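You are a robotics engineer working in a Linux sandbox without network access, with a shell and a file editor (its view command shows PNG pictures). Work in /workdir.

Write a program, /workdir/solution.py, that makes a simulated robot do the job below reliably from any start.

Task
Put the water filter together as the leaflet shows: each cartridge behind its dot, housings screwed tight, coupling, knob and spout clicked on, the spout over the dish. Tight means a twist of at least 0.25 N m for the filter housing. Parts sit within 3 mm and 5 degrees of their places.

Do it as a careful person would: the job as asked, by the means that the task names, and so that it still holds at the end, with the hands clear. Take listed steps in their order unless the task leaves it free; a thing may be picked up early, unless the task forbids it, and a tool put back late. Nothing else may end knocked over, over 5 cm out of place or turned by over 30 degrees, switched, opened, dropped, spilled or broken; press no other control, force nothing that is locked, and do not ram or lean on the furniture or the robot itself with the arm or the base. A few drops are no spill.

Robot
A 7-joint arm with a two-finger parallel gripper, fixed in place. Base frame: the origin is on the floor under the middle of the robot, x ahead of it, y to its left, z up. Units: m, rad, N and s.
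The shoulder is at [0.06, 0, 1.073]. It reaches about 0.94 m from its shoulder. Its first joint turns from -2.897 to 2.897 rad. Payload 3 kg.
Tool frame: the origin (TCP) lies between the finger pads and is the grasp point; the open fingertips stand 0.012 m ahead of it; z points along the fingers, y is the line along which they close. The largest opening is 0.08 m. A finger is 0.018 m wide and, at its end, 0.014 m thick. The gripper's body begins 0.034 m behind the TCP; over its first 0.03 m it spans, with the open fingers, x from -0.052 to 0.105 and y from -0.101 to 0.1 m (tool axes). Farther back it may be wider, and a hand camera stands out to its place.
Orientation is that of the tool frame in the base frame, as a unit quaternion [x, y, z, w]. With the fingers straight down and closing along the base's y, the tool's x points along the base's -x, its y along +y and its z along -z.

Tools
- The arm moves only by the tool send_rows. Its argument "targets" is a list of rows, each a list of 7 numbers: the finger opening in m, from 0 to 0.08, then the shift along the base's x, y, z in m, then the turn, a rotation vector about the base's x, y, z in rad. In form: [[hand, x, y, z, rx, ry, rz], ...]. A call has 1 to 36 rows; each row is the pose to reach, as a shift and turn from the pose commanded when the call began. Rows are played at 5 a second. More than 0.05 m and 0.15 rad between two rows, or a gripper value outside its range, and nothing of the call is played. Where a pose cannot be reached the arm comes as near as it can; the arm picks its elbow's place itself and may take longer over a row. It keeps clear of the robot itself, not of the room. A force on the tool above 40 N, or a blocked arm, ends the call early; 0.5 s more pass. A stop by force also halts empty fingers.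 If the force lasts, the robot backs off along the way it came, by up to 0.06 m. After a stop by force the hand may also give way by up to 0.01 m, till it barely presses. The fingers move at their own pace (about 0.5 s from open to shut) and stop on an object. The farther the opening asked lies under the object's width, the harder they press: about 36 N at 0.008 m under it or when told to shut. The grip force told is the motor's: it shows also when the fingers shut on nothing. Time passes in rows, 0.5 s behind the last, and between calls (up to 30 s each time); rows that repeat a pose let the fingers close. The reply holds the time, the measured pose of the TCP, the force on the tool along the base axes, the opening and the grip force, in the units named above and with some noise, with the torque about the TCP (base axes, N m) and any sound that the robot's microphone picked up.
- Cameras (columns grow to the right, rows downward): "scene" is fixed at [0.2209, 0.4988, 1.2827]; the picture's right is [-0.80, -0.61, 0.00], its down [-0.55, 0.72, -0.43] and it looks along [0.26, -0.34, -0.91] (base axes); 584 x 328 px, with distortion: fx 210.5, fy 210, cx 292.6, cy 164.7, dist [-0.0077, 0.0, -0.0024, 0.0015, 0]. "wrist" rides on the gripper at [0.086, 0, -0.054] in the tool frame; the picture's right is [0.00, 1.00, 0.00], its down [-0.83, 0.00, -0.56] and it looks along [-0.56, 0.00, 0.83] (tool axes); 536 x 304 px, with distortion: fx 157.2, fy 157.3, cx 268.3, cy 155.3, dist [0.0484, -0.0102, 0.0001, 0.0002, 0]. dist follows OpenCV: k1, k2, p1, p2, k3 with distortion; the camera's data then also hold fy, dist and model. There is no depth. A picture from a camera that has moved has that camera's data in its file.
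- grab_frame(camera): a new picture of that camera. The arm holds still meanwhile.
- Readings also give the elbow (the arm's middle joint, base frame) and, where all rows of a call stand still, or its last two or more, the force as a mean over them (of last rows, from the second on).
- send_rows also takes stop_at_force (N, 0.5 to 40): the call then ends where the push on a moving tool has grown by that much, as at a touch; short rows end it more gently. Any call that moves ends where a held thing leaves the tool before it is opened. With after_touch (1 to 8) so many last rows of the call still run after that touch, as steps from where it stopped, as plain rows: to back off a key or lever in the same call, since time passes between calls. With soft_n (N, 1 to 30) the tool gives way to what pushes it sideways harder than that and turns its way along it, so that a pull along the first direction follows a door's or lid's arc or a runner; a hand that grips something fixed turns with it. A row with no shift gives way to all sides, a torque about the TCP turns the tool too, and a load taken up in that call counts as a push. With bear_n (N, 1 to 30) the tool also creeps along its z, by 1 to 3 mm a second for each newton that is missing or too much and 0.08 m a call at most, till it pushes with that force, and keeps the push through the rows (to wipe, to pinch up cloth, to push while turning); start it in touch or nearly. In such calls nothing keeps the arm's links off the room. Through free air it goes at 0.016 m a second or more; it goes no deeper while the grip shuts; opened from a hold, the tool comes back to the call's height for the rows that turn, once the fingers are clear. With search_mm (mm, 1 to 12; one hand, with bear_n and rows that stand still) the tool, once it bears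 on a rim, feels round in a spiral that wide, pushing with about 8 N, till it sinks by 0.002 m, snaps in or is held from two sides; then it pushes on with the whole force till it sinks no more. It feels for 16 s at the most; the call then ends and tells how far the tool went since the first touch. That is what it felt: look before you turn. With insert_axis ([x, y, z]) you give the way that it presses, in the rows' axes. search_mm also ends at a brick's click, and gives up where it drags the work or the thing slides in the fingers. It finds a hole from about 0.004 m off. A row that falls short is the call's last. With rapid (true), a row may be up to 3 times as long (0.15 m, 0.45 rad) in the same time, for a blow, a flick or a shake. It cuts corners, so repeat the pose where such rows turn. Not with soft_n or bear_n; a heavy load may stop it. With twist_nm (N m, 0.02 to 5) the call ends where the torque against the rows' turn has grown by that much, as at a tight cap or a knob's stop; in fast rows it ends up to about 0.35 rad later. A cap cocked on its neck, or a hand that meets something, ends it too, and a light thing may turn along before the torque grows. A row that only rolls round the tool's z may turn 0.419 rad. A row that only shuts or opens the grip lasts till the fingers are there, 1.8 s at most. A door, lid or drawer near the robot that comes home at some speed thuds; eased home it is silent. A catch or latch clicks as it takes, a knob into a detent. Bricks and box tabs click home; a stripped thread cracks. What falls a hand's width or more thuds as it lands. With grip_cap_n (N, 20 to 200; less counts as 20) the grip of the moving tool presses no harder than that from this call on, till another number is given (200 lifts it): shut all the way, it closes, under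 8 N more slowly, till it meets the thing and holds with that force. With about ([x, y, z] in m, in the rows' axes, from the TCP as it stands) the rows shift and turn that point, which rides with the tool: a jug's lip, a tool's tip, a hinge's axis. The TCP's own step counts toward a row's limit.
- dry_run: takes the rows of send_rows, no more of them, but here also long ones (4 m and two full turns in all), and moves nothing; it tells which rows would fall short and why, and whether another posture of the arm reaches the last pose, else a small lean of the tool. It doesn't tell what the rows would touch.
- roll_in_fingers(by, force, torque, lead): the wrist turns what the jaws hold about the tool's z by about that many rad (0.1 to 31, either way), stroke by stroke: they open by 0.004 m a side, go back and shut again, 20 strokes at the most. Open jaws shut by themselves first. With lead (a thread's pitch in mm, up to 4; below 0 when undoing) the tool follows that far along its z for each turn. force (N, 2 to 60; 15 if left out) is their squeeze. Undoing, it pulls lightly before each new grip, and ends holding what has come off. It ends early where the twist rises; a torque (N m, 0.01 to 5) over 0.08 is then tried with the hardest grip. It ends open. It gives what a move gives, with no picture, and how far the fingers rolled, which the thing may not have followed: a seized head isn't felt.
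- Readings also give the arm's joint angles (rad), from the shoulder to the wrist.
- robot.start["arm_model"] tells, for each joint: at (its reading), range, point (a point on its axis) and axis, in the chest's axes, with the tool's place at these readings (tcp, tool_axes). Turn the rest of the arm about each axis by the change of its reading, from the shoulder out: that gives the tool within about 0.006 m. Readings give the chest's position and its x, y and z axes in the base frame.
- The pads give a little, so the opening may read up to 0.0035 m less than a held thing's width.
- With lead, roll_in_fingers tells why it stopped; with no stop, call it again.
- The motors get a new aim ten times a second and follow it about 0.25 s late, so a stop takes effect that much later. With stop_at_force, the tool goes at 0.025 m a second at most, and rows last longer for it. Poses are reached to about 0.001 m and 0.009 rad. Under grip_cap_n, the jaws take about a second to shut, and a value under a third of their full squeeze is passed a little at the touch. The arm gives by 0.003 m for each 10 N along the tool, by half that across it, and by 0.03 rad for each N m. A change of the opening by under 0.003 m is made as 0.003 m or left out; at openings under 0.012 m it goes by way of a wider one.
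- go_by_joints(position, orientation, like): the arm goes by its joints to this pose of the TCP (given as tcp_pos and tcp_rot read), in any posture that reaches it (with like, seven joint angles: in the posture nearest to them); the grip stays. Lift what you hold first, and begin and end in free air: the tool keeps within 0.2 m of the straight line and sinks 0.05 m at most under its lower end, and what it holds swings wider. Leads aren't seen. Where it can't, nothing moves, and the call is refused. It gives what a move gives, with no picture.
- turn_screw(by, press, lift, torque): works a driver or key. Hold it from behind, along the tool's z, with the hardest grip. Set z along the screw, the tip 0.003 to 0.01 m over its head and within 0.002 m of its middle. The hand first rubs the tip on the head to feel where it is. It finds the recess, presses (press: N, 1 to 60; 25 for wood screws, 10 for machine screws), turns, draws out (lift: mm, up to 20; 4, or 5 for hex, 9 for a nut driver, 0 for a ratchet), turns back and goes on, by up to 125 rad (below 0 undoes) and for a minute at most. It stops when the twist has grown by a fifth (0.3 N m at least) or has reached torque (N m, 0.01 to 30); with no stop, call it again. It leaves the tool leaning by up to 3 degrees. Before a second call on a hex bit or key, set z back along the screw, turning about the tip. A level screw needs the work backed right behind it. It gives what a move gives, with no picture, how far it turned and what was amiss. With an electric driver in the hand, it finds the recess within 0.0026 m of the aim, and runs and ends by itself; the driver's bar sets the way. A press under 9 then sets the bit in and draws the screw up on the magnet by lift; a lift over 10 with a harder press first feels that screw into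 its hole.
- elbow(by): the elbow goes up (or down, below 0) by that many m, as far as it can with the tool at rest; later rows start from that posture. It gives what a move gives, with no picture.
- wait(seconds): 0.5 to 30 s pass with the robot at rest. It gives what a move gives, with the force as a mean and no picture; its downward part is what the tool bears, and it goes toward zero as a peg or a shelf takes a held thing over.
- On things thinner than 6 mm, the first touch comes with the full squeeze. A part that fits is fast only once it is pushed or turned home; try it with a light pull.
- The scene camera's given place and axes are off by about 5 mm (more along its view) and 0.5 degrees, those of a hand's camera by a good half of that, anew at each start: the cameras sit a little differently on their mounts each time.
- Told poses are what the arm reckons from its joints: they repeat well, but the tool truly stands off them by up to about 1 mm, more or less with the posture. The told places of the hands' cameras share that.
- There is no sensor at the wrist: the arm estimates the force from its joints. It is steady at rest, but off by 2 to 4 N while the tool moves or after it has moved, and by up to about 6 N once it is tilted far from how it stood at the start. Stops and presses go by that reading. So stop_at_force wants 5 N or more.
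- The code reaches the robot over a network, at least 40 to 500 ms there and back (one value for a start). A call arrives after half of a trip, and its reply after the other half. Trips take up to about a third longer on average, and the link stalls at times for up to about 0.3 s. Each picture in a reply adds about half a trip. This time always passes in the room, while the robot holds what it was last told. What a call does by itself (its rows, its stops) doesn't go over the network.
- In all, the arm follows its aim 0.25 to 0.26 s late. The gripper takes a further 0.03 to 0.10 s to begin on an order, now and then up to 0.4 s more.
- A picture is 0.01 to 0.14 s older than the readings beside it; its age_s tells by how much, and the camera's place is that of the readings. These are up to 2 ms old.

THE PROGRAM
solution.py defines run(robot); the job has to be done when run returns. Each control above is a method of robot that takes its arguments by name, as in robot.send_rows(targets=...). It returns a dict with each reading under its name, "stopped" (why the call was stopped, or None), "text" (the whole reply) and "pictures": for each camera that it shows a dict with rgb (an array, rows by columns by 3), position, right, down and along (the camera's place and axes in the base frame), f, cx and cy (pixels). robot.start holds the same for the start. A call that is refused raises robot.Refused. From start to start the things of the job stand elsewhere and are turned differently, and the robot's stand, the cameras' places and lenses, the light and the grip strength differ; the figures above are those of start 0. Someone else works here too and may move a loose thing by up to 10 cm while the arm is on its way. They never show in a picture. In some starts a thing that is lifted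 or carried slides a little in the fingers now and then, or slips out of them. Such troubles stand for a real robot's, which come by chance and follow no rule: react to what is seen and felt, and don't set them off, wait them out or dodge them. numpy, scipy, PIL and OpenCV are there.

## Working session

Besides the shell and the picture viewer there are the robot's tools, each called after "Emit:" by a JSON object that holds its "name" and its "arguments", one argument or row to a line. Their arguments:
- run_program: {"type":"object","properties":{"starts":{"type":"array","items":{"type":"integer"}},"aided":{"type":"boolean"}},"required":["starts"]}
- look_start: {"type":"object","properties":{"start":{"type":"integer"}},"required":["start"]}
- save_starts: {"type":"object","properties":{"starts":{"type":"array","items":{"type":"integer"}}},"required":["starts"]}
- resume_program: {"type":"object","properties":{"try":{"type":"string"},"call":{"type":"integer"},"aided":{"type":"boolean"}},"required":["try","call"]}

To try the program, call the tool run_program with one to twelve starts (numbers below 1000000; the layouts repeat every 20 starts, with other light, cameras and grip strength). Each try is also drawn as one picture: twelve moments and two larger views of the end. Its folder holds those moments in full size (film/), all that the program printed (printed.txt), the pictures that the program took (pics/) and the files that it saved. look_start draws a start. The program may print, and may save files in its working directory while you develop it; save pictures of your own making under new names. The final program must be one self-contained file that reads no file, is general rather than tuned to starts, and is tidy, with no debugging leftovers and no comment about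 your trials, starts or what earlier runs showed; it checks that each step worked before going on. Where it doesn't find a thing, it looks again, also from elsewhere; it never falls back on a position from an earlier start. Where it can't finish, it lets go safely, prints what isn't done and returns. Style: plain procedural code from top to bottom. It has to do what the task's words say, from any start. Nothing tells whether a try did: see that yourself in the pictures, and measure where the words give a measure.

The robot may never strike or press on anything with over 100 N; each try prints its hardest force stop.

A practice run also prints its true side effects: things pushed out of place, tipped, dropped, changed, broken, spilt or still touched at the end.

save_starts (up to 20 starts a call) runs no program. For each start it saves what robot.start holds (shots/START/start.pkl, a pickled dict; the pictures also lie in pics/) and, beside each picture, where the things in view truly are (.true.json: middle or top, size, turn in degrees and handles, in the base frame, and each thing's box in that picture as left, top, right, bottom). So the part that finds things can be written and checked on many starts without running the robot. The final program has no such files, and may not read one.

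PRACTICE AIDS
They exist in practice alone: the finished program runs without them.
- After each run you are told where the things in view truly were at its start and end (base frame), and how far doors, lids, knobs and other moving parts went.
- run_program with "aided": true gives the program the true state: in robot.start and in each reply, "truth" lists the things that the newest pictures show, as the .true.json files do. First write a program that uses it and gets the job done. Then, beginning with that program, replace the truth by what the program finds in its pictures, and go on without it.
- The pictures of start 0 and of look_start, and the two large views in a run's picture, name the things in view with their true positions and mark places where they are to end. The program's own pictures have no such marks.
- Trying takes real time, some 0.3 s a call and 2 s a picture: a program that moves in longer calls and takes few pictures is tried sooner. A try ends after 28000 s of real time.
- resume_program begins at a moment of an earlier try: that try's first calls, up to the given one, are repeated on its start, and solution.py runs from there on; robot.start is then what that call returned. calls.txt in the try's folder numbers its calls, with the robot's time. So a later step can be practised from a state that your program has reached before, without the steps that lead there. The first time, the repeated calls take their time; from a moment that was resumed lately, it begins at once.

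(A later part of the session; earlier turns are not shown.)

```bash
cd /workdir && cat src/d_move.py src/e_track.py
```

```text
# ---------------------------------------------------------------- moving

HAND = {"held": None, "plan": None}
OVER_ALL = TABLE + 0.215


class Trouble(Exception):
    """A step didn't go as it should."""


def note(reply, may_stop=False):
    """Keep the readings; a lost load or a stop that wasn't looked for is trouble."""
    HAND.update(pos=np.array(reply["tcp_pos"]), rot=Rotation.from_quat(reply["tcp_rot"]).as_matrix(),
                q=np.array(reply["joint angles"]), width=reply["width"], force=np.array(reply["wrist_force"]),
                torque=np.array(reply["torque"]), text=reply["text"])
    held = HAND["held"]
    if held and HAND["width"] < max(0.002, held["width"] - 0.006):
        HAND["held"] = None
        WORLD[held["name"]] = dict(held_in_world(held, HAND["pos"], HAND["rot"]), lost=True)
        raise Trouble(f"the {held['name']} slipped out of the fingers")
    if reply["stopped"] and not may_stop:
        raise Trouble(f"the arm stopped: {reply['stopped']}")
    return reply["stopped"]


def held_in_world(held, pos, rot):
    return make_thing(held["kind"], pos + rot @ held["pos"], rot @ held["rot"])


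def play(robot, steps, **options):
    """Send rows of shift and turn with the present opening; gives the reason if one of the options ended them."""
    rows = [[HAND["opening"], *map(float, step)] for step in steps]
    return note(robot.send_rows(targets=rows, **options), may_stop=bool(options))


def glide(robot, shift, spin=(0, 0, 0), pace=0.03, rest=1, **options):
    """Go straight by shift and spin, at pace (m for each row)."""
    step = np.r_[shift, spin]
    count = int(min(36 - rest, max(1, math.ceil(max(np.linalg.norm(shift) / pace, np.linalg.norm(spin) / 0.13)))))
    return play(robot, [step * min(1.0, (i + 1) / count) for i in range(count + rest)], **options)


def move(robot, pos, rot=None, **options):
    spin = np.zeros(3) if rot is None else turn_of(rot @ HAND["rot"].T)
    return glide(robot, pos - HAND["pos"], spin, **options)


def settle(robot, pos, rot):
    """Make small moves till the readings agree with the pose."""
    for _ in range(4):
        if np.linalg.norm(pos - HAND["pos"]) < 0.0004 and np.linalg.norm(turn_of(rot @ HAND["rot"].T)) < 0.004:
            return
        move(robot, pos, rot, pace=0.008, rest=2)
    if np.linalg.norm(pos - HAND["pos"]) > 0.002:
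        raise Trouble("the arm doesn't get to its place")


def set_fingers(robot, opening):
    HAND["opening"] = float(np.clip(opening, 0.0, 0.08))
    play(robot, np.zeros((3, 6)))


def look(robot):
    return make_view(robot.grab_frame(camera="wrist")["pictures"]["wrist"], HAND["width"])


def others_than(*names):
    return [thing for name, thing in WORLD.items() if name not in names]


def cloud_without(*names):
    return np.vstack([cloud_of(thing) for thing in others_than(*names)] + [np.zeros((0, 4))])


def load_box(held):
    """The box, in the tool's axes, round a held thing."""
    if held is None:
        return np.zeros((0, 2, 3))
    balls = cloud_of(held)
    return np.array([[(balls[:, :3] - balls[:, 3:]).min(0), (balls[:, :3] + balls[:, 3:]).max(0)]])


def hand_cost(pos, rot, cloud, opening, load):
    near = cloud[np.linalg.norm(cloud[:, :2] - pos[:, :2].mean(0), axis=1) < 0.2 + np.ptp(pos[:, :2], axis=0).max()]
    return (gap_cost(hand_room(pos, rot, near, HAND_BOXES))
            + gap_cost(hand_room(pos, rot, near, np.vstack([finger_boxes(opening), load])) + 0.013))


def plan_visit(goals, rots, dislike, rise, opening, cloud, held=None):
    """Choose among goal poses, and the way to it: down from above, in from the side and down by rise."""
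    load = load_box(held)
    top = clear_height(held)
    hovers = goals + rise * UP
    cost = dislike + np.maximum(hand_cost(goals, rots, cloud, opening, load[:0]), hand_cost(hovers, rots, cloud, opening, load[:0]))
    chosen = np.argsort(cost)[:30]
    q, index = postures(goals[chosen], rots[chosen])
    if not len(q):
        raise Trouble("the place is out of reach")
    index = chosen[index]
    total = cost[index] + posture_cost(q, cloud)
    keep = []
    for i in np.argsort(total):
        if len(keep) < 24 and all(index[i] != index[k] or np.abs(q[i] - q[k]).max() > 0.3 for k in keep):
            keep.append(i)
    q, index, total = q[keep], index[keep], total[keep]
    best = None
    for offset in np.vstack([np.zeros((1, 3))] + [circle(radius, 8) for radius in (0.035, 0.08, 0.13)]):
        extra = 8 * np.linalg.norm(offset) + 0.2 * offset.any()
        live = np.flatnonzero(total + extra < (best["cost"] if best else np.inf))
        if not len(live):
            break
        poses, back = np.unique(index[live], return_inverse=True)
        sides = hovers[poses] + offset
        tops = np.c_[sides[:, :2], np.maximum(sides[:, 2], top)]
        legs = [np.linspace(goals[poses], hovers[poses], 2 + int(rise / 0.04))[1:],
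                np.linspace(hovers[poses], sides, 1 + math.ceil(np.linalg.norm(offset) / 0.025))[1:],
                np.linspace(sides, tops, 8)[1:]]
        joints, worst, along = q[live], np.zeros(len(live)), np.zeros(len(poses))
        for leg, stations in enumerate(legs):
            for station in stations:
                joints, good = solve_joints(joints, station[back], rots[poses][back], 4)
                worst = np.maximum(worst, posture_cost(joints, cloud) + 100 * ~good)
                if leg:
                    along = np.maximum(along, hand_cost(station, rots[poses], cloud, opening, load))
        sums = total[live] + worst + along[back] + extra
        k = sums.argmin()
        if best is None or sums[k] < best["cost"]:
            i = index[live[k]]
            best = {"cost": sums[k], "choice": i, "goal": goals[i], "rot": rots[i], "hover": hovers[i], "offset": offset,
                    "top": tops[back[k]], "joints": joints[k], "final": q[live[k]]}
    return best


def swing_cost(first, last, cloud, held):
    """How near to anything the arm comes, and how far the hand strays, when the joints go straight."""
    q = np.linspace(first, last, 6 + int(np.abs(last - first).max() / 0.1))
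    _, _, tcp, tool = chain(q)
    room, own = arm_room(q, cloud)
    hand = hand_room(tcp, tool, cloud, np.vstack([HAND_BOXES, finger_boxes(0.08), load_box(held)]))
    near = gap_cost(np.minimum(room, hand) - 0.008) + gap_cost(own)
    sag = min(tcp[0, 2], tcp[-1, 2]) - tcp[:, 2].min()
    stray = segment_distance(tcp[None], tcp[:1], tcp[-1:] + 1e-6).max()
    tilt = np.arccos(np.clip(-tool[:, 2, 2], -1, 1))
    return (near.max() - max(near[0], near[-1]) + 100 * max(0.0, sag - 0.025) + 30 * max(0.0, stray - 0.13)
            + 5 * max(0.0, tilt.max() - max(tilt[0], tilt[-1]) - 0.35))


def route(first, last, cloud, held, splits=3):
    """Postures by which the arm gets from first to last through free air, and the cost of the worst leg."""
    direct = swing_cost(first, last, cloud, held)
    if direct < 0.4 or not splits:
        return [last], direct
    between = (first + last) / 2
    _, _, tcp, tool = chain(np.array([first, last, between]))
    out = (tcp - ARM["point"][0]) * [1, 1, 0]
    reach, height = np.linalg.norm(out[:2], axis=1).mean(), tcp[:2, 2].max()
    ways = [unit(unit(out[0]) + unit(out[1])), unit(out[2])]
    vias = np.array([ARM["point"][0] * [1, 1, 0] + (reach + more) * way + (height + lift) * UP
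                     for way in ways for more in (0.0, -0.07, 0.07, 0.15) for lift in (0.0, 0.05, 0.13)])
    level = tool_down(math.atan2(-tool[2, 0, 1], tool[2, 1, 1]), np.arcsin(tool[:2, 2, 0]).mean() * -1)
    q, good = solve_joints(np.tile(between, (len(vias), 1)), vias, np.tile(level, (len(vias), 1, 1)), 20)
    if not good.any():
        return [last], direct
    q = q[good]
    own = (posture_cost(q, cloud) + 0.3 * np.abs(q - between).sum(1)
           + gap_cost(hand_room(vias[good], chain(q)[3], cloud, np.vstack([HAND_BOXES, finger_boxes(0.08), load_box(held)])) - 0.008))
    shortlist = np.argsort(own)[:8]
    best = min(shortlist, key=lambda i: own[i] + swing_cost(first, q[i], cloud, held) + swing_cost(q[i], last, cloud, held))
    (there, cost), (on, more) = route(first, q[best], cloud, held, splits - 1), route(q[best], last, cloud, held, splits - 1)
    return (there + on, max(cost, more)) if max(cost, more) < direct else ([last], direct)


def travel(robot, pos, rot, joints, cloud):
    """Go by the joints through the free air above the things."""
    stations, cost = route(HAND["q"], joints, cloud, HAND["held"])
    debug("travel", round(cost, 2), len(stations))
    _, _, places, turns = chain(np.array(stations))
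    places[-1], turns[-1] = pos, rot
    for place, axes, posture in zip(places, turns, stations):
        quat = Rotation.from_matrix(axes).as_quat()
        try:
            note(robot.go_by_joints(position=place.tolist(), orientation=quat.tolist(), like=posture.tolist()))
        except robot.Refused:
            debug("REFUSED")
            _, _, line, tools = chain(np.linspace(HAND["q"], posture, 5))
            for i in range(1, 5):
                move(robot, np.r_[line[i, :2], max(line[i, 2], min(line[0, 2], line[4, 2]))], tools[i], rest=0)
    move(robot, pos, rot)


def go_over(robot, plan, cloud):
    debug("plan", round(plan["cost"], 2), plan["offset"], np.round(plan["final"], 1))
    if plan["cost"] > 40:
        raise Trouble("there is no room for the hand")
    go_clear(robot)
    travel(robot, plan["top"], plan["rot"], plan["joints"], cloud)


def go_down(robot, plan):
    HAND["plan"] = plan
    if plan["offset"].any():
        move(robot, plan["hover"] + plan["offset"], plan["rot"], pace=0.02, rest=0)
    move(robot, plan["hover"], plan["rot"], pace=0.02, rest=2)


def go_clear(robot):
    """Back up into the free air, the way that the hand came down."""
    plan, HAND["plan"] = HAND["plan"], None
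    if plan and HAND["pos"][2] < plan["hover"][2] - 0.003:
        move(robot, np.r_[HAND["pos"][:2], plan["hover"][2]], pace=0.008, rest=0)
    if plan and plan["offset"].any():
        glide(robot, plan["offset"], pace=0.02, rest=0)
    top = clear_height(HAND["held"])
    if HAND["pos"][2] < top - 0.005:
        move(robot, np.r_[HAND["pos"][:2], top], rest=0)


def clear_height(held):
    return OVER_ALL + max([0.012] + list(load_box(held)[:, 1, 2]))


# ---------------------------------------------------------------- keeping track of the things

FITTED = {}
CARTRIDGES = ("sediment", "carbon", "ceramic")
# The likeness below which a thing doesn't count as seen.
FAINT = {"dish": 0.3, "grille": 0.23, "housing": 0.33, "spout": 0.38, "base": 0.36}


def seen(thing, score):
    return score > FAINT.get(thing["kind"], 0.4)


def assembly():
    """The base and the parts on it as one thing."""
    shape = dict(SHAPES["base"], tubes=list(SHAPES["base"]["tubes"]))
    for name, local in FITTED.items():
        x, y, z = local / MM
        shape["tubes"] += [(x, y, z + foot, z + top, *rest) for _, _, foot, top, *rest in shape_of(WORLD[name])["tubes"]]
    return dict(WORLD["base"], shape=shape)


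def set_base(base):
    WORLD["base"] = make_thing("base", base["pos"], base["rot"])
    for name, local in FITTED.items():
        WORLD[name] = make_thing(WORLD[name]["kind"], place_in(base, local), base["rot"])


def hiders(view, *names):
    """What may stand in front of the named things in the view."""
    things = [thing for thing in others_than(*names) if thing["kind"] not in ("tray", "leaflet") and "lost" not in thing]
    return things + ([held_in_world(HAND["held"], view["tcp"], view["tool"])] if HAND["held"] else [])


def track_base(view, reach, *ignored):
    """Find the base anew in the view; gives how far it was from where it was thought to be."""
    before, others = assembly(), hiders(view, "base", *FITTED, *ignored)
    base, score = locate([view], before, others, reach)
    debug("base", np.round((base["pos"] - before["pos"])[:2] * 1e3, 1), round(math.degrees(wrap(yaw_of(base) - yaw_of(before))), 2), round(score, 2))
    if not seen(base, score):
        turned = [dict(before, rot=turn(UP * angle) @ before["rot"]) for angle in np.arange(-0.4, 0.41, 0.08)]
        base, score = max((search([view], guess, others, 0.11) for guess in turned), key=lambda match: match[1])
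        debug("BASE SEARCHED", base["pos"], score)
        if not seen(base, score):
            raise Trouble("the base isn't to be seen")
    set_base(base)
    return np.linalg.norm(place_in(base, SOCKET) - place_in(before, SOCKET)) + np.linalg.norm(base["pos"] - before["pos"])


def ground_under(thing):
    """The height at which the thing's foot stands at its place: on the table, on a tray or on a tray's rails."""
    for tray, parts in LAYOUT.items():
        local = (thing["pos"] - WORLD[tray]["pos"]) @ WORLD[tray]["rot"] / MM
        if np.abs(local[:2]).max() < 123:
            rests = [z for name, (x, y, z) in parts.items() if name.split()[0] == thing["kind"]
                     and math.hypot(local[0] - x, (local[1] - y) * (0.3 if thing["kind"] == "seal" else 1)) < 15]
            return TABLE + TRAY_FLOOR + max(rests + [0]) * MM
    return TABLE


def track_part(views, name, reach):
    """Find a loose part anew, near its place or else round about; gives whether it was seen."""
    before, others = WORLD[name], hiders(views[0], name)
    thing, score = locate(views, before, nearby(others, before, views), reach)
    debug("part", name, np.round((thing["pos"] - before["pos"])[:2] * 1e3, 1), round(score, 2))
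    if not seen(thing, score):
        thing, score = search(views, before, others, 0.11)
        thing = dict(thing, pos=np.r_[thing["pos"][:2], ground_under(thing)])
        thing, score = locate(views, thing, others, 0.01)
        debug("SEARCHED", name, np.round((thing["pos"] - before["pos"]) * 1e3, 1), round(score, 2))
        if not seen(thing, 0.9 * score):
            return False
    WORLD[name] = thing
    return True


def track_around(view, spot, *ignored):
    """Follow the loose parts near the spot, so that the hand keeps clear of any that were moved."""
    for name, thing in list(WORLD.items()):
        if (thing["kind"] in PAINT and name not in ("base", *FITTED, *ignored) and "lost" not in thing
                and np.linalg.norm((thing["pos"] - spot)[:2]) < 0.26 and well_shown(view, name)):
            track_part([view], name, 0.004)


def well_shown(view, name):
    thing = WORLD[name]
    shown = len(seen_edges(view, thing, nearby(hiders(view, name), thing, [view]))[0])
    points = outline(thing, view["eye"])[0]
    return shown > 0.7 * (~covered(points, view["eye"], thing, -0.3)).sum()


def look_from(robot, pos, yaw, lean=0.0):
    """Take a picture from about this pose."""
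    cloud = cloud_without()
    choices = [(spin, shift) for spin in (0, 0.3, -0.3) for shift in np.vstack([np.zeros(3), circle(0.06, 6), 0.06 * UP])]
    plan = plan_visit(np.array([pos + shift for _, shift in choices]), np.array([tool_down(yaw + spin, lean) for spin, _ in choices]),
                      np.array([abs(spin) + 10 * np.linalg.norm(shift) for spin, shift in choices]), 0.0, 0.08, cloud, HAND["held"])
    go_over(robot, plan, cloud)
    if np.linalg.norm(plan["hover"] - plan["top"]) > 0.001:
        go_down(robot, plan)
    return look(robot)


def bearing_of(pos):
    return math.atan2(pos[1] - ARM["point"][0, 1], pos[0] - ARM["point"][0, 0])


def survey(robot):
    """Find the base, the trays and the leaflet from high above."""
    move(robot, np.r_[HAND["pos"][:2], 1.1])
    views = []
    for radius, lean, bearings in ((0.36, -0.15, (-0.45, 0.15, 0.75, 1.35)), (0.46, 0.0, (-1.2, -0.5, 0.2, 0.9, 1.6))):
        for bearing in sorted(bearings, reverse=bool(bearing_of(HAND["pos"]) > 0.45)):
            views.append(look_from(robot, ARM["point"][0] * [1, 1, 0] + radius * heading(bearing) + 1.1 * UP, bearing, lean))
        found = {name: find_marks(views, name) for name in MARKS}
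        debug("marks", {name: round(score, 2) for name, (_, score) in found.items()})
        if all(score > 0.75 for _, score in found.values()):
            break
    for name, (thing, score) in found.items():
        if score < 0.62:
            raise Trouble(f"the {name} wasn't found")
        WORLD[name] = locate(views, thing, [])[0]
    set_leaflet(views)
    for tray in LAYOUT:
        lay_out(tray)
    return views


def set_leaflet(views):
    """Where the leaflet isn't made out, the room right behind the base is kept clear."""
    leaflet, score = find_leaflet(views, WORLD["base"])
    debug("leaflet", score)
    WORLD["leaflet"] = leaflet if score > 0.8 else make_thing("leaflet", place_in(WORLD["base"], np.array([0.06, 0, 0])), WORLD["base"]["rot"])


def lay_out(tray):
    for name, local in LAYOUT[tray].items():
        lean = turn([0, -0.075 if name == "spout" else 0, 0])
        WORLD[name] = make_thing(name.split()[0], place_in(WORLD[tray], np.array(local) * MM) + TRAY_FLOOR * UP, WORLD[tray]["rot"] @ lean)


def study_base(robot, far_views):
    """Look at the base from several sides. That tells where the camera truly sits on the hand, and shows the dots."""
    views = []
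    for local, spin, lean in (((-40, -15, 250), 0, 0.1), ((-40, -60, 230), -1.1, 0), ((-40, 30, 230), 1.1, 0),
                              ((-20, -60, 100), 0, 0), ((-70, 0, 110), 0, 0.25)):
        views.append(look_from(robot, place_in(WORLD["base"], np.array(local) * MM), yaw_of(WORLD["base"]) + spin, lean))
        track_base(views[-1], 0.012)
        views[-1]["base"] = WORLD["base"]["pos"]
    views = [view for view in views if np.linalg.norm(view["base"] - WORLD["base"]["pos"]) < 0.025]
    base, share = fit_thing(views, WORLD["base"], [], TURNING, reaches=(8, 6, 4, 3, 2, 1.5, 1.25), calibrate=True)
    debug("camera", np.round(CAMERA["error"] * [1e3, 1e3, 1e3, 57.3, 57.3, 57.3], 2), share)
    set_base(base)
    set_leaflet([aim_view(view) for view in far_views[:4] + views[:3]])
    return views[-1]


def shade(view, points, white):
    """How much darker and how much more orange the points are than the white ones."""
    red, green, blue = np.log(np.median(sample(view["image"], project(view, points)), 0) + 8) \
        - np.log(np.median(sample(view["image"], project(view, white)), 0) + 8)
    return np.array([-(red + green + blue) / 3, red - blue])


def match_colours(shades):
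    """Which cartridge each of three shades stands for: the most orange is ceramic, the darker of the others carbon."""
    debug("shades", np.round(shades, 2))
    ceramic = max(range(3), key=lambda i: shades[i][1])
    sediment, carbon = sorted(set(range(3)) - {ceramic}, key=lambda i: shades[i][0])
    return {"sediment": sediment, "carbon": carbon, "ceramic": ceramic}


def read_dots(view):
    """For each cartridge, the neck behind its dot."""
    base = WORLD["base"]
    middles = [dot.mean(0) for dot in DOTS]
    inner = [place_in(base, (middle + 0.4 * (dot - middle)) * MM) for dot, middle in zip(DOTS, middles)]
    beside = [place_in(base, (middle + np.array([[0, -18, 0], [0, 18, 0]])) * MM) for middle in middles]
    return match_colours([shade(view, points, white) for points, white in zip(inner, beside)])


def study_tray(robot, tray, far_views):
    """Find the parts on a tray from close by."""
    middle = WORLD[tray]["pos"]
    facing = yaw_of(WORLD[tray])
    view = look_from(robot, np.r_[middle[:2] - 0.02 * heading(facing)[:2], 0.98], facing + wrap(bearing_of(middle) - facing) / 2, -0.1)
    WORLD[tray] = locate([view] + far_views, WORLD[tray], [])[0]
    lay_out(tray)
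    for name in LAYOUT[tray]:
        track_part([view], name, 0.008)
    if "carbon" in LAYOUT[tray]:
        things = [WORLD[name] for name in CARTRIDGES]
        fronts = [thing["pos"] + 0.0175 * unit((view["eye"] - thing["pos"]) * [1, 1, 0]) for thing in things]
        shades = [shade(view, front + np.outer(np.linspace(0.025, 0.07, 9), UP), place_in(thing, CARTRIDGE_TOP[1] * MM))
                  for front, thing in zip(fronts, things)]
        for name, i in match_colours(shades).items():
            WORLD[name] = dict(things[i], kind=name)
```

```bash
cd /workdir && cat src/f_job.py src/z_dev.py; cat lg.sh ov.py pv.py tools.py
```

```text
# ---------------------------------------------------------------- taking a part

# For each kind (mm): the height of the grip over its foot, its width there, the opening for taking and for leaving it,
# how high it is held over its seat before it goes in, its top, and the push (N) that seats it.
CARTRIDGE_GRIP = (73, 36, 56, 56, 22, 102, 12)
GRIPS = {"dish": (20, 56, 76, 68, 12, 18, 12), "grille": (14, 48, 68, 60, 10, 8, 12), "knob": (17, 32, 52, 46, 21, 24, 32),
         "coupling": (17, 19, 42, 36, 23, 28, 32), "seal": (10, 4, 22, 14, 24, 4, 0), "cap": (15, 28, 44, 44, 15, 18, 20),
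         "housing": (128, 36, 56, 54, 113, 133, 0), "spout": (147, 12, 40, 36, 23, 174, 32),
         "sediment": CARTRIDGE_GRIP, "carbon": CARTRIDGE_GRIP, "ceramic": CARTRIDGE_GRIP}
SEAL_WALL = 0.0249
YAWS = np.arange(-12, 12) * math.pi / 12


def grip_of(kind):
    keys = ("height", "width", "take", "leave", "hover", "top")
    return dict(zip(keys, np.array(GRIPS[kind][:6]) * MM), push=GRIPS[kind][6])


def hidden_share(things, eyes, others):
    """How much of each thing's outline the others hide from the eye that goes with it."""
    shares = []
    for thing, eye in zip(things, eyes):
        points = outline(thing, eye)[0][::4]
        shares.append(np.any([covered(points, eye, other, 1.0) for other in others] + [np.zeros(len(points))], 0).mean())
    return np.array(shares)


def plan_take(name, cloud):
    """The best way to take a standing part; the plan's grip is the TCP's place from the part's foot."""
    thing = WORLD[name]
    kind, grip = thing["kind"], grip_of(thing["kind"])
    if kind == "spout":
        tip_lean = math.asin(thing["rot"][2, 0])
        choices = [(yaw_of(thing) + math.pi + spin, lean - tip_lean, grip["height"] * thing["rot"][:, 2], 4 * abs(spin) + 3 * lean)
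                   for spin in (0, 0.12, -0.12, 0.25, -0.25) for lean in (0, 0.15, 0.3)]
    elif kind == "seal":
        across = yaw_of(WORLD["big tray"])
        raised = thing["pos"][2] > TABLE + 0.008
        choices = [(across + yaw, lean, side * SEAL_WALL * heading(across + yaw + math.pi / 2) + height * UP, 0.1 * abs(yaw) + 3 * abs(lean))
                   for yaw in ((0, math.pi) if raised else YAWS) for side in (1, -1) for lean in (0, -0.15, 0.15)
                   for height in [(grip["height"] if raised else 0.0125) + 0.007 * abs(lean)]]
    else:
        choices = [(bearing_of(thing["pos"]) + yaw, lean, (grip["height"] + 0.005 * abs(lean)) * UP, 0.03 * yaw ** 2 + 4 * abs(lean))
                   for yaw in YAWS for lean in (0, -0.2, 0.2, -0.4)]
    rots = np.array([tool_down(yaw, lean) for yaw, lean, _, _ in choices])
    grips = np.array([choice[2] for choice in choices])
    rise = max(0.03, grip["top"] + 0.022 - grip["height"])
    eyes = thing["pos"] + grips + rise * UP + rots @ CAMERA["at"]
    others = [other for other in others_than(name) if other["kind"] in GRIPS and np.linalg.norm((other["pos"] - thing["pos"])[:2]) < 0.14]
    dislike = np.array([choice[3] for choice in choices]) + 3 * hidden_share([thing] * len(eyes), eyes, others)
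    plan = plan_visit(thing["pos"] + grips, rots, dislike, rise, grip["take"], cloud)
    return dict(plan, grip=grips[plan["choice"]], foot=thing["pos"])


def find_again(robot, name):
    """Look round for a part that isn't where it was thought to be."""
    spot = WORLD[name]["pos"]
    for spin, height in ((0.0, 1.0), (1.0, 1.0), (-1.0, 1.0), (0.0, 1.1)):
        view = look_from(robot, np.r_[spot[:2], height], bearing_of(spot) + spin, -0.15)
        WORLD[name] = make_thing(WORLD[name]["kind"], np.r_[spot[:2], ground_under(WORLD[name])])
        if track_part([view], name, 0.008):
            return
    WORLD[name]["lost"] = True
    raise Trouble(f"the {name} isn't to be found")


def go_to_part(robot, name):
    """Bring the open fingers just over the part, wherever it is by then."""
    for _ in range(5):
        if "lost" in WORLD[name]:
            find_again(robot, name)
        cloud = cloud_without(name)
        plan = plan_take(name, cloud)
        go_over(robot, plan, cloud_without())
        set_fingers(robot, grip_of(WORLD[name]["kind"])["take"])
        view = look(robot)
        if well_shown(view, name) and not track_part([view], name, 0.006):
            WORLD[name]["lost"] = True
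            continue
        track_around(view, plan["goal"], name)
        if np.linalg.norm(WORLD[name]["pos"] - plan["foot"]) > 0.008 or np.abs(cloud_without(name) - cloud).max() > 0.012:
            continue
        go_down(robot, plan)
        if not track_part([look(robot)], name, 0.008):
            WORLD[name]["lost"] = True
        elif np.linalg.norm(WORLD[name]["pos"] - plan["foot"]) < 0.012:
            return plan
    raise Trouble(f"the {name} doesn't stay in view")


def take(robot, name):
    plan = go_to_part(robot, name)
    thing = WORLD[name]
    kind, grip = thing["kind"], grip_of(thing["kind"])
    goal = place_in(thing, grip["height"] * UP) if kind == "spout" else thing["pos"] + plan["grip"]
    move(robot, np.r_[goal[:2], HAND["pos"][2] - 0.003], plan["rot"], pace=0.008)
    if move(robot, goal, plan["rot"], pace=0.005, rest=2, stop_at_force=10) and HAND["pos"][2] > goal[2] + 0.002:
        raise Trouble(f"the fingers met something on the way to the {name}")
    settle(robot, goal, plan["rot"])
    set_fingers(robot, 0.0)
    if not max(0.0025, grip["width"] - 0.004) < HAND["width"] < grip["width"] + 0.0025:
        set_fingers(robot, grip["take"])
        raise Trouble(f"the fingers didn't close on the {name} as they should")
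    pos, rot = (thing["pos"] - HAND["pos"]) @ HAND["rot"], HAND["rot"].T @ thing["rot"]
    pos[1] = math.copysign(SEAL_WALL, pos[1]) if kind == "seal" else 0.0
    if kind == "spout":
        axis = unit(rot[:, 2] * [1, 0, 1])
        rot = np.stack([np.cross([0, -1, 0], axis), [0, -1, 0], axis], 1)
    HAND["held"] = dict(make_thing(kind, pos, rot), name=name, width=HAND["width"])
    del WORLD[name]
    glide(robot, (HAND["rot"] @ rot)[:, 2] * (0.025 if kind == "spout" else 0.012), pace=0.004, rest=2)
    measure_held(look(robot), True)


def measure_held(view, fresh=False):
    """Measure how the held part sits in the fingers."""
    held = HAND["held"]
    before = held_in_world(held, view["tcp"], view["tool"])
    others = [WORLD["base"]] + [WORLD[name] for name in FITTED if held["kind"] != "housing"]
    long = held["kind"] in ("spout", "housing", *CARTRIDGES)
    level = np.stack([unit(np.cross(view["tool"][:, 1], before["rot"][:, 2])), view["tool"][:, 1], before["rot"][:, 2]], 1)
    moves = freedom((0.003, 0.001, 0), (0.002 * long, 0.004 * long, 0), level)
    thing, share = fit_thing([view], before, others, moves, pivot=view["tcp"])
    score = likeness([view], thing, others)
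    debug("held", np.round((thing["pos"] - before["pos"]) @ view["tool"] * 1e3, 1), np.round(turn_of(thing["rot"] @ before["rot"].T) @ view["tool"], 3), round(share, 2), round(score, 2))
    held.update(pos=(thing["pos"] - view["tcp"]) @ view["tool"], rot=view["tool"].T @ thing["rot"])


# ---------------------------------------------------------------- fitting a part

def plan_put(local, cloud):
    """The best way to bring the held part, upright, to its seat on the base."""
    held, base = HAND["held"], WORLD["base"]
    grip = grip_of(held["kind"])
    upright = base["rot"] @ held["rot"].T
    facing = wrap(math.atan2(-upright[0, 1], upright[1, 1]) - yaw_of(base))
    spins = np.zeros(1) if held["kind"] == "spout" else YAWS - facing
    rots = turn(np.outer(spins, UP)) @ upright
    goals = place_in(base, local) - rots @ held["pos"]
    if held["kind"] == "seal":
        goals += 0.02 * UP
    rise = 0.004 if held["kind"] == "seal" else grip["hover"]
    return plan_visit(goals, rots, 0.4 * wrap(spins + facing) ** 2 * (len(spins) > 1), rise, grip["leave"], cloud, held)


def seat_in_view(view, local):
    """Where the held part's foot is to end. A cap goes by the peg of its cartridge, which may lean."""
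    seat = place_in(WORLD["base"], local)
    if HAND["held"]["kind"] == "cap":
        name = next(name for name in CARTRIDGES if name in FITTED and FITTED[name][1] == local[1])
        cartridge, _ = fit_thing([view], WORLD[name], hiders(view, name), freedom((0.001, 0.001, 0), (0.02, 0.02, 0)))
        debug("peg", np.round((place_in(cartridge, local - FITTED[name]) - seat) * 1e3, 1))
        seat = place_in(cartridge, local - FITTED[name])
    return seat


def line_up(robot, local, height):
    """Bring the held part upright over its seat, height above it, by what the camera shows of both."""
    for _ in range(4):
        view = look(robot)
        measure_held(view)
        if track_base(view, 0.004) > 0.02:
            raise Trouble("the base was moved")
        seat = seat_in_view(view, local)
        held = HAND["held"]
        thing = held_in_world(held, view["tcp"], view["tool"])
        righting = np.cross(thing["rot"][:, 2], UP)
        if held["kind"] == "spout":
            righting = righting + UP * wrap(yaw_of(WORLD["base"]) - yaw_of(thing))
        rot = turn(righting) @ view["tool"]
        goal = seat + height * UP - rot @ held["pos"]
        miss = np.linalg.norm((seat - thing["pos"])[:2])
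        debug("miss", np.round((seat - thing["pos"]) * 1e3, 1), np.round(righting, 3))
        settle(robot, goal + HAND["pos"] - view["tcp"], rot @ view["tool"].T @ HAND["rot"])
        if miss < 0.0015 and np.linalg.norm(righting) < 0.02:
            return
    raise Trouble("the part doesn't line up with its seat")


def gap_to(local):
    """How far the held part's foot is above its seat."""
    return (HAND["pos"] + HAND["rot"] @ HAND["held"]["pos"] - place_in(WORLD["base"], local))[2]


def push_down(robot, depth, force):
    """Go down slowly till the push has grown to force, at most by depth and what the arm gives. Tells of a click."""
    glide(robot, -UP * (depth + 0.002 + 0.00035 * force), pace=0.0012 if force > 15 else 0.003, rest=2, stop_at_force=force)
    return "snap" in HAND["text"] or "click" in HAND["text"]


def insert(robot, local):
    """Lower the held part into its seat; tells of a click."""
    kind = HAND["held"]["kind"]
    grip = grip_of(kind)
    rim = {"housing": 0.0135}.get(kind, 0.0095 if grip["push"] > 15 else 0.003)
    for attempt in range(3):
        line_up(robot, local, 0.026 if kind == "housing" else grip["hover"])
        clicked = push_down(robot, gap_to(local), 10)
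        debug("gap", gap_to(local) * 1e3)
        if gap_to(local) > rim and attempt:
            play(robot, np.zeros((30, 6)), bear_n=10, search_mm=3)
            debug("gap after search", gap_to(local) * 1e3)
        if gap_to(local) < rim:
            if grip["push"] > 15:
                clicked |= push_down(robot, gap_to(local), grip["push"])
                debug("gap after push", gap_to(local) * 1e3, clicked)
            return clicked
        glide(robot, UP * max(0.005, min(0.026, grip["hover"]) - gap_to(local)), pace=0.004, rest=2)
    raise Trouble("the part doesn't go into its seat")


def leave(robot, local):
    """Open the fingers and draw them up past the part."""
    held, HAND["held"] = HAND["held"], None
    grip = grip_of(held["kind"])
    WORLD[held["name"]] = make_thing(held["kind"], place_in(WORLD["base"], local), WORLD["base"]["rot"])
    set_fingers(robot, grip["leave"])
    glide(robot, UP * max(0.025, grip["top"] + 0.02 - grip["height"]), pace=0.006, rest=2)


def height_over_seat(robot, name, local):
    """How high the part stands over its seat, by a picture; None where it isn't on it at all."""
    view = look(robot)
    track_base(view, 0.004, name)
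    others = hiders(view, name)
    thing = make_thing(WORLD[name]["kind"], place_in(WORLD["base"], local), WORLD["base"]["rot"])
    lifts = np.outer(np.arange(-0.002, 0.022, 0.0005), UP)
    thing["pos"] = thing["pos"] + lifts[shift_scores([view], thing, others, lifts).argmax()]
    thing, share = fit_thing([view], thing, others, freedom((0.0003, 0.0003, 0.005)))
    score = likeness([view], thing, others)
    debug("over seat", name, np.round((thing["pos"] - place_in(WORLD["base"], local)) * 1e3, 1), round(share, 2), round(score, 2))
    return (thing["pos"] - place_in(WORLD["base"], local))[2] if seen(thing, 1.15 * score) else None


def press(robot, name, local, spin=0.0):
    """Push a part home with the fingertips; gives how high it then stands over its seat."""
    kind = WORLD[name]["kind"]
    opening = {"seal": 0.048, "dish": 0.04}.get(kind, 0.0)
    cloud = cloud_without(name, "base")
    goal = place_in(WORLD["base"], local + [-0.022 * (kind == "spout"), 0, grip_of(kind)["top"] + 0.012])
    facing = math.atan2(-HAND["rot"][0, 1], HAND["rot"][1, 1]) + spin
    rots = np.array([tool_down(facing + yaw) for yaw in YAWS])
    plan = plan_visit(np.tile(goal, (len(rots), 1)), rots, 0.5 * np.abs(YAWS), 0.03, opening, cloud)
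    if plan["choice"] != len(YAWS) // 2 or spin or np.linalg.norm(plan["hover"] - HAND["pos"]) > 0.05:
        go_over(robot, plan, cloud_without())
        go_down(robot, plan)
    set_fingers(robot, opening)
    settle(robot, plan["hover"], plan["rot"])
    push_down(robot, 0.03, 30 if kind in ("seal", "knob", "coupling", "cap", "spout") else 12)
    gap = HAND["pos"][2] - goal[2]
    debug("pressed", name, gap * 1e3)
    move(robot, plan["hover"] + 0.01 * UP, pace=0.008, rest=2)
    set_fingers(robot, max(opening, 0.05))
    return gap


def screw_on(robot, local):
    """Turn the held housing down its thread till it is tight, and feel that it is."""
    held, HAND["held"] = HAND["held"], None
    WORLD[held["name"]] = make_thing("housing", place_in(WORLD["base"], local))
    for _ in range(4):
        note(robot.roll_in_fingers(by=20, force=25, torque=0.42, lead=3), may_stop=True)
        HAND["opening"] = HAND["width"]
        debug("screwed", (HAND["pos"] + HAND["rot"] @ held["pos"] - place_in(WORLD["base"], local)) * 1e3)
        if "rose" in HAND["text"]:
            set_fingers(robot, 0.0)
            rest = HAND["torque"][2]
            tight = play(robot, np.outer(np.linspace(0.01, 0.25, 25), [0, 0, 0, 0, 0, -1]), twist_nm=0.33)
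            debug("twist", HAND["torque"][2] - rest, tight)
            set_fingers(robot, grip_of("housing")["leave"])
            if tight:
                glide(robot, UP * 0.03, pace=0.006, rest=2)
                return
    raise Trouble("the housing doesn't get tight")


def put(robot, local):
    """Fit the held part at this place on the base, and see that it sits there."""
    name, kind = HAND["held"]["name"], HAND["held"]["kind"]
    for _ in range(4):
        cloud = cloud_without()
        plan = plan_put(local, cloud)
        go_over(robot, plan, cloud)
        view = look(robot)
        measure_held(view)
        moved = track_base(view, 0.008)
        track_around(view, plan["goal"])
        if moved < 0.01 and np.abs(cloud_without() - cloud).max() < 0.012:
            break
    go_down(robot, plan)
    clicked = False
    if kind == "seal":
        line_up(robot, local, 0.024)
        settle(robot, HAND["pos"] - UP * (gap_to(local) - 0.0205), HAND["rot"])
    elif kind == "housing":
        line_up(robot, local, grip_of(kind)["hover"])
        if glide(robot, -UP * (gap_to(local) - 0.026), pace=0.006, rest=2, stop_at_force=10):
            raise Trouble("the housing doesn't pass over its cartridge")
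    if kind != "seal":
        clicked = insert(robot, local)
    if kind == "housing":
        screw_on(robot, local)
    else:
        leave(robot, local)
    for attempt in range(3):
        height = height_over_seat(robot, name, local)
        if height is None:
            break
        if height < 0.0018 and (clicked or attempt or kind not in ("knob", "coupling", "spout")):
            FITTED[name] = local
            return
        if kind == "housing" or attempt == 2:
            break
        press(robot, name, local, attempt * math.pi / 2)
    WORLD[name]["lost"] = True
    raise Trouble(f"the {name} doesn't sit in its place")


def fit_part(robot, name, local):
    for _ in range(4):
        debug("=====", name)
        try:
            if not HAND["held"]:
                take(robot, name)
            put(robot, local)
            return
        except Trouble as trouble:
            print(f"{name}: {trouble}")
            debug("TROUBLE", trouble)
            if DEV.get("halt"):
                raise SystemExit


def run(robot):
    robot = Spy(robot)
    learn_arm(robot.start)
    learn_camera(robot.start)
    note(robot.start)
    HAND["opening"] = 0.08
    far_views = survey(robot)
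    necks = read_dots(study_base(robot, far_views))
    study_tray(robot, "big tray", far_views)
    study_tray(robot, "small tray", far_views)
    steps = [("dish", SEAT), ("knob", STEM), ("coupling", NIPPLE), ("grille", SEAT + 0.014 * UP)]
    steps += [(f"seal {i + 1}", neck) for i, neck in enumerate(NECKS)]
    steps += [(name, NECKS[necks[name]]) for name in CARTRIDGES]
    steps += [(f"cap {i + 1}", neck + 0.092 * UP) for i, neck in enumerate(NECKS)]
    steps += [(f"housing {i + 1}", neck + 0.0035 * UP) for i, neck in enumerate(NECKS[::-1])]
    steps += [("spout", SOCKET)]
    for name, local in steps:
        fit_part(robot, name, local)
    go_clear(robot)
    missing = [name for name, _ in steps if name not in FITTED]
    print("Not done: " + ", ".join(missing) if missing else "The water filter is put together.")


import pickle, time
DEV = {"n": 0, "truth": None, "t0": time.time(), "halt": 1}
def fmt(x):
    if isinstance(x, np.ndarray): return str(np.round(x, 4).tolist())
    if isinstance(x, (float, np.floating)): return "%.4g" % x
    return str(x)
LOG = open("log.txt", "w", buffering=1)
def debug(*a): print("   ", *[fmt(x) for x in a], file=LOG)
KNOWN = ("clock", "tcp_", "wrist_force", "torque", "width", "gripper_force", "joint", "elbow", "chest")
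class Spy:
    def __init__(s, robot): s.r = robot; s.start = robot.start; s.Refused = robot.Refused; s.calls = 0; DEV["truth"] = robot.start.get("truth")
    def __getattr__(s, name):
        def call(**kw):
            r = getattr(s.r, name)(**kw); s.calls += 1
            if r.get("truth"): DEV["truth"] = r["truth"]
            if name == "grab_frame":
                p = dict(r["pictures"][kw["camera"]]); p["rgb"] = cv2.imencode(".png", p["rgb"])[1]
                pickle.dump(dict(p=p, width=HAND.get("width"), world=WORLD, fitted=FITTED, err=CAMERA["error"], held=HAND.get("held"), truth=r.get("truth"), at=CAMERA["at"], axes=CAMERA["axes"]), open("p%04d.pkl" % s.calls, "wb"))
                print("#%d look" % s.calls, file=LOG)
            elif "tcp_pos" in r:
                extra = " | ".join(l for l in r["text"].split("\n") if not l.startswith(KNOWN))
                print("#%d %s %s t%.0f p%s F%s T%s w%s q%s %s" % (s.calls, name[:5], {k: v for k, v in kw.items() if k not in ("targets", "position", "orientation", "like")} or "", r["clock"], r["tcp_pos"], r["wrist_force"], r["torque"], r["width"], np.round(r["joint angles"], 1).tolist() if name != "send_rows" else "", extra), file=LOG)
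                if DEV.get("strict") and "passed its limit" in r["text"]: raise SystemExit("hard stop")
            return r
        return call
NAMES = {"water filter base": "base", "housing seal": "seal", "sediment cartridge": "sediment", "carbon cartridge": "carbon", "ceramic cartridge": "ceramic", "cartridge cap": "cap", "drip dish": "dish", "drip grille": "grille", "filter housing": "housing", "inlet coupling": "coupling"}
def world_from_truth(T):
    n = {}
    for t in T:
        k = NAMES.get(t["name"])
        if not k: continue
        pos = np.array([*t["centre"][:2], t["foot_top_z"][0]]); rot = np.eye(3)
        if k == "base":
            rot = turn(UP * math.radians(t["yaw"] + 90)); pos = pos + rot @ [0.0325, 0.015, 0]
        if k == "dish":
            R = turn(UP * math.radians(t["yaw"]))
            WORLD["small tray"] = make_thing("tray", pos + R @ [0.015, -0.06, -0.004], R)
            WORLD["knob"] = make_thing("knob", pos + R @ [0.0785, -0.135, 0])
            WORLD["spout"] = make_thing("spout", pos + R @ [0.119, -0.06, 0.001], R @ turn([0, -0.055, 0]))
        if k in ("seal", "cap", "housing"):
            n[k] = n.get(k, 0) + 1; WORLD["%s %d" % (k, n[k])] = make_thing(k, pos)
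        else: WORLD[k] = make_thing(k, pos, rot)
#!/bin/bash
# usage: lg.sh run from to
f=$(ls -d runs/$1*)/log.txt
sed -n "${2:-1},${3:-9999}p" $f | sed -E 's/ \| stops so far[^|]*//; s/ q stops so far.*//; s/ q mean force: \[[^]]*\]//; s/ T\[[^]]*\]//; s/send_ //; s/the commanded pose is now the measured one//; s/\(the readings are from after the stop\)//' | grep -v ' look$' | cut -c1-${W:-210}
from dv import *
from pv import P
import os
def V(run,n):
    d=P(run,n); CAMERA['at']=d['at']; CAMERA['axes']=d['axes']; CAMERA['error']=d['err']
    v=make_view(d['p'],d['width']); v['rgb']=d['p']['rgb']; return v,d
def crop(v,things,size=320,pad=8,g=1.3,dots=True):
    allp=[seen_edges(aim_view(v),t,[o for o in things if o is not t])[1] for t in things]
    uv=allp[0] if len(allp[0]) else np.array([[0,0],[535,303.]])
    c=(uv.min(0)+uv.max(0))/2; h=np.ptp(uv,axis=0).max()/2+pad; k=size/(2*h)
    M=np.array([[-k,0,size/2+k*c[0]],[0,-k,size/2+k*c[1]]])
    im=gain(cv2.warpAffine(v.get('rgb',v['image']),M,(size,size),flags=cv2.INTER_CUBIC),g)
    if dots:
        for u in np.vstack(allp): cv2.circle(im,tuple(np.round((M[:,:2]@u+M[:,2])*16).astype(int).tolist()),14,(0,255,0),-1,cv2.LINE_AA,4)
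    return im
def label(im,t): cv2.putText(im,str(t),(3,13),0,0.45,(255,255,0),1,cv2.LINE_AA); return im
def out(ims,cols):
    if os.path.exists('/workdir/v/a.png'): os.remove('/workdir/v/a.png')
    save('a',sheet(ims,cols))
def nums(run): return [int(f[-8:-4]) for f in sorted(glob.glob(f'/workdir/runs/{run}'+('' if '_' in run else '*')+'/p[0-9]*.pkl'))]
def VS(run,sl=slice(None)): return [V(run,n)[0] for n in nums(run)[sl]]
from tools import *
import sys
def P(run,n):
    d=pickle.load(open(glob.glob(f'/workdir/runs/{run}/p{n:04d}.pkl' if '_' in run else f'/workdir/runs/{run}*/p{n:04d}.pkl')[0],'rb')); d['p']['rgb']=cv2.imdecode(d['p']['rgb'],1); return d
def show(run,ns,k=1.2,cols=2,g=1.3,crop=None,name='a'):
    ims=[]
    for n in ns:
        im=P(run,n)['p']['rgb'][::-1,::-1]
        if crop: im=im[crop[1]:crop[3],crop[0]:crop[2]]
        im=gain(up(np.ascontiguousarray(im),k),g); cv2.putText(im,str(n),(4,16),0,0.6,(255,255,0),2); ims.append(im)
    save(name,sheet(ims,cols))
if __name__=='__main__':
    import os
    if os.path.exists('/workdir/v/a.png'): os.remove('/workdir/v/a.png')
    run=sys.argv[1]; ns=[int(x) for x in sys.argv[2].split(',')]
    kw=eval('dict(%s)'%(sys.argv[3] if len(sys.argv)>3 else ''))
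    show(run,ns,**kw)
import pickle, json, numpy as np, cv2, glob
def load(s): return pickle.load(open(f'/workdir/shots/{s}/start.pkl','rb'))
def truth(s):
    out=[]
    for c in ('scene','wrist'):
        for t in json.load(open(f'/workdir/shots/{s}/pics/000_{c}.true.json'))['things']:
            if not any(o['name']==t['name'] and o['centre']==t['centre'] for o in out): out.append(t)
    return out
def up(img,k): return cv2.resize(img,None,fx=k,fy=k,interpolation=cv2.INTER_CUBIC)
def sheet(imgs,cols):
    h=max(i.shape[0] for i in imgs); w=max(i.shape[1] for i in imgs)
    rows=(len(imgs)+cols-1)//cols
    o=np.zeros((rows*h,cols*w,3),np.uint8)
    for k,i in enumerate(imgs):
        if i.ndim==2: i=np.dstack([i]*3)
        o[k//cols*h:k//cols*h+i.shape[0],k%cols*w:k%cols*w+i.shape[1]]=i
    return o
def save(n,rgb): cv2.imwrite('/workdir/v/'+n+'.png',rgb[...,::-1])
def K(p): return np.array([[p['f'],0,p['cx']],[0,p.get('fy',p['f']),p['cy']],[0,0,1.]])
def Rc(p): return np.array([p['right'],p['down'],p['along']],float)
def ray(p,uv):
    n=cv2.undistortPoints(np.array(uv,float).reshape(-1,1,2),K(p),np.array(p['dist'],float)).reshape(-1,2)
    return np.c_[n,np.ones(len(n))]@Rc(p)
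def hit(p,uv,z):
    d=ray(p,uv); o=np.array(p['position'])
    return o+d*((z-o[2])/d[:,2])[:,None]
def proj(p,X):
    c=(np.asarray(X,float).reshape(-1,3)-p['position'])@Rc(p).T
    x=c[:,0]/c[:,2]; y=c[:,1]/c[:,2]; r=x*x+y*y; k1,k2,p1,p2,k3=p['dist']
    g=1+r*(k1+r*(k2+r*k3))
    return np.c_[(x*g+2*p1*x*y+p2*(r+2*x*x))*p['f']+p['cx'],(y*g+p1*(r+2*y*y)+2*p2*x*y)*p.get('fy',p['f'])+p['cy']]
def tri(obs):
    A=np.zeros((3,3)); b=np.zeros(3)
    for p,uv in obs:
        d=ray(p,[uv])[0]; d/=np.linalg.norm(d); M=np.eye(3)-np.outer(d,d); A+=M; b+=M@p['position']
    return np.linalg.solve(A,b)
def rect(p,o,ex,ey,w,h):
    u,v=np.meshgrid(np.arange(w),np.arange(h))
    X=np.array(o)+u[...,None]*np.array(ex)+v[...,None]*np.array(ey)
    m=proj(p,X.reshape(-1,3)).reshape(h,w,2).astype(np.float32)
    return cv2.remap(p['rgb'],m[...,0],m[...,1],cv2.INTER_CUBIC)
def pics(run): return [pickle.load(open(f,'rb')) for f in sorted(glob.glob(f'/workdir/runs/{run}*/s*.pkl'))]
def frame(x,y,deg):
    a=np.radians(deg); return np.array([x,y,0.]),np.array([np.cos(a),np.sin(a),0]),np.array([-np.sin(a),np.cos(a),0])
def grid(img,x0,y0,dx,dy,step,lab):
    img=np.ascontiguousarray(img); h,w=img.shape[:2]; o=img.copy()
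    for v in np.arange(-400,1100,step):
        c=(v-x0)/dx; r=(v-y0)/dy
        if 0<=c<w:
            cv2.line(o,(int(round(c)),0),(int(round(c)),h),(255,255,0),1)
            if v%lab==0: cv2.putText(img,str(v),(int(c)+2,10),0,0.35,(255,255,255));cv2.putText(o,str(v),(int(c)+2,10),0,0.35,(255,255,255))
        if 0<=r<h:
            cv2.line(o,(0,int(round(r))),(w,int(round(r))),(255,255,0),1)
            if v%lab==0: cv2.putText(img,str(v),(2,int(r)-2),0,0.35,(255,255,255));cv2.putText(o,str(v),(2,int(r)-2),0,0.35,(255,255,255))
    return cv2.addWeighted(img,0.8,o,0.2,0)
def gain(img,g): return np.clip(img*g,0,255).astype(np.uint8)
def topv(p,F,z,X1,X0,Y1,Y0,res=0.25,g=1.4):
    o,ex,ey=F; w=int((Y1-Y0)/res); h=int((X1-X0)/res)
    return grid(gain(rect(p,o+ex*X1/1e3+ey*Y1/1e3+[0,0,z],-ey*res/1e3,-ex*res/1e3,w,h),g),Y1,X1,-res,-res,10,20)
def sidev(p,F,Y,X0,X1,Z1,Z0,res=0.25,g=1.4):
    o,ex,ey=F; w=int((X1-X0)/res); h=int((Z1-Z0)/res)
    return grid(gain(rect(p,o+ex*X1/1e3+ey*Y/1e3+[0,0,Z1/1e3],-ex*res/1e3,np.array([0,0,-res/1e3]),w,h),g),X1,Z1,-res,-res,10,20)
```

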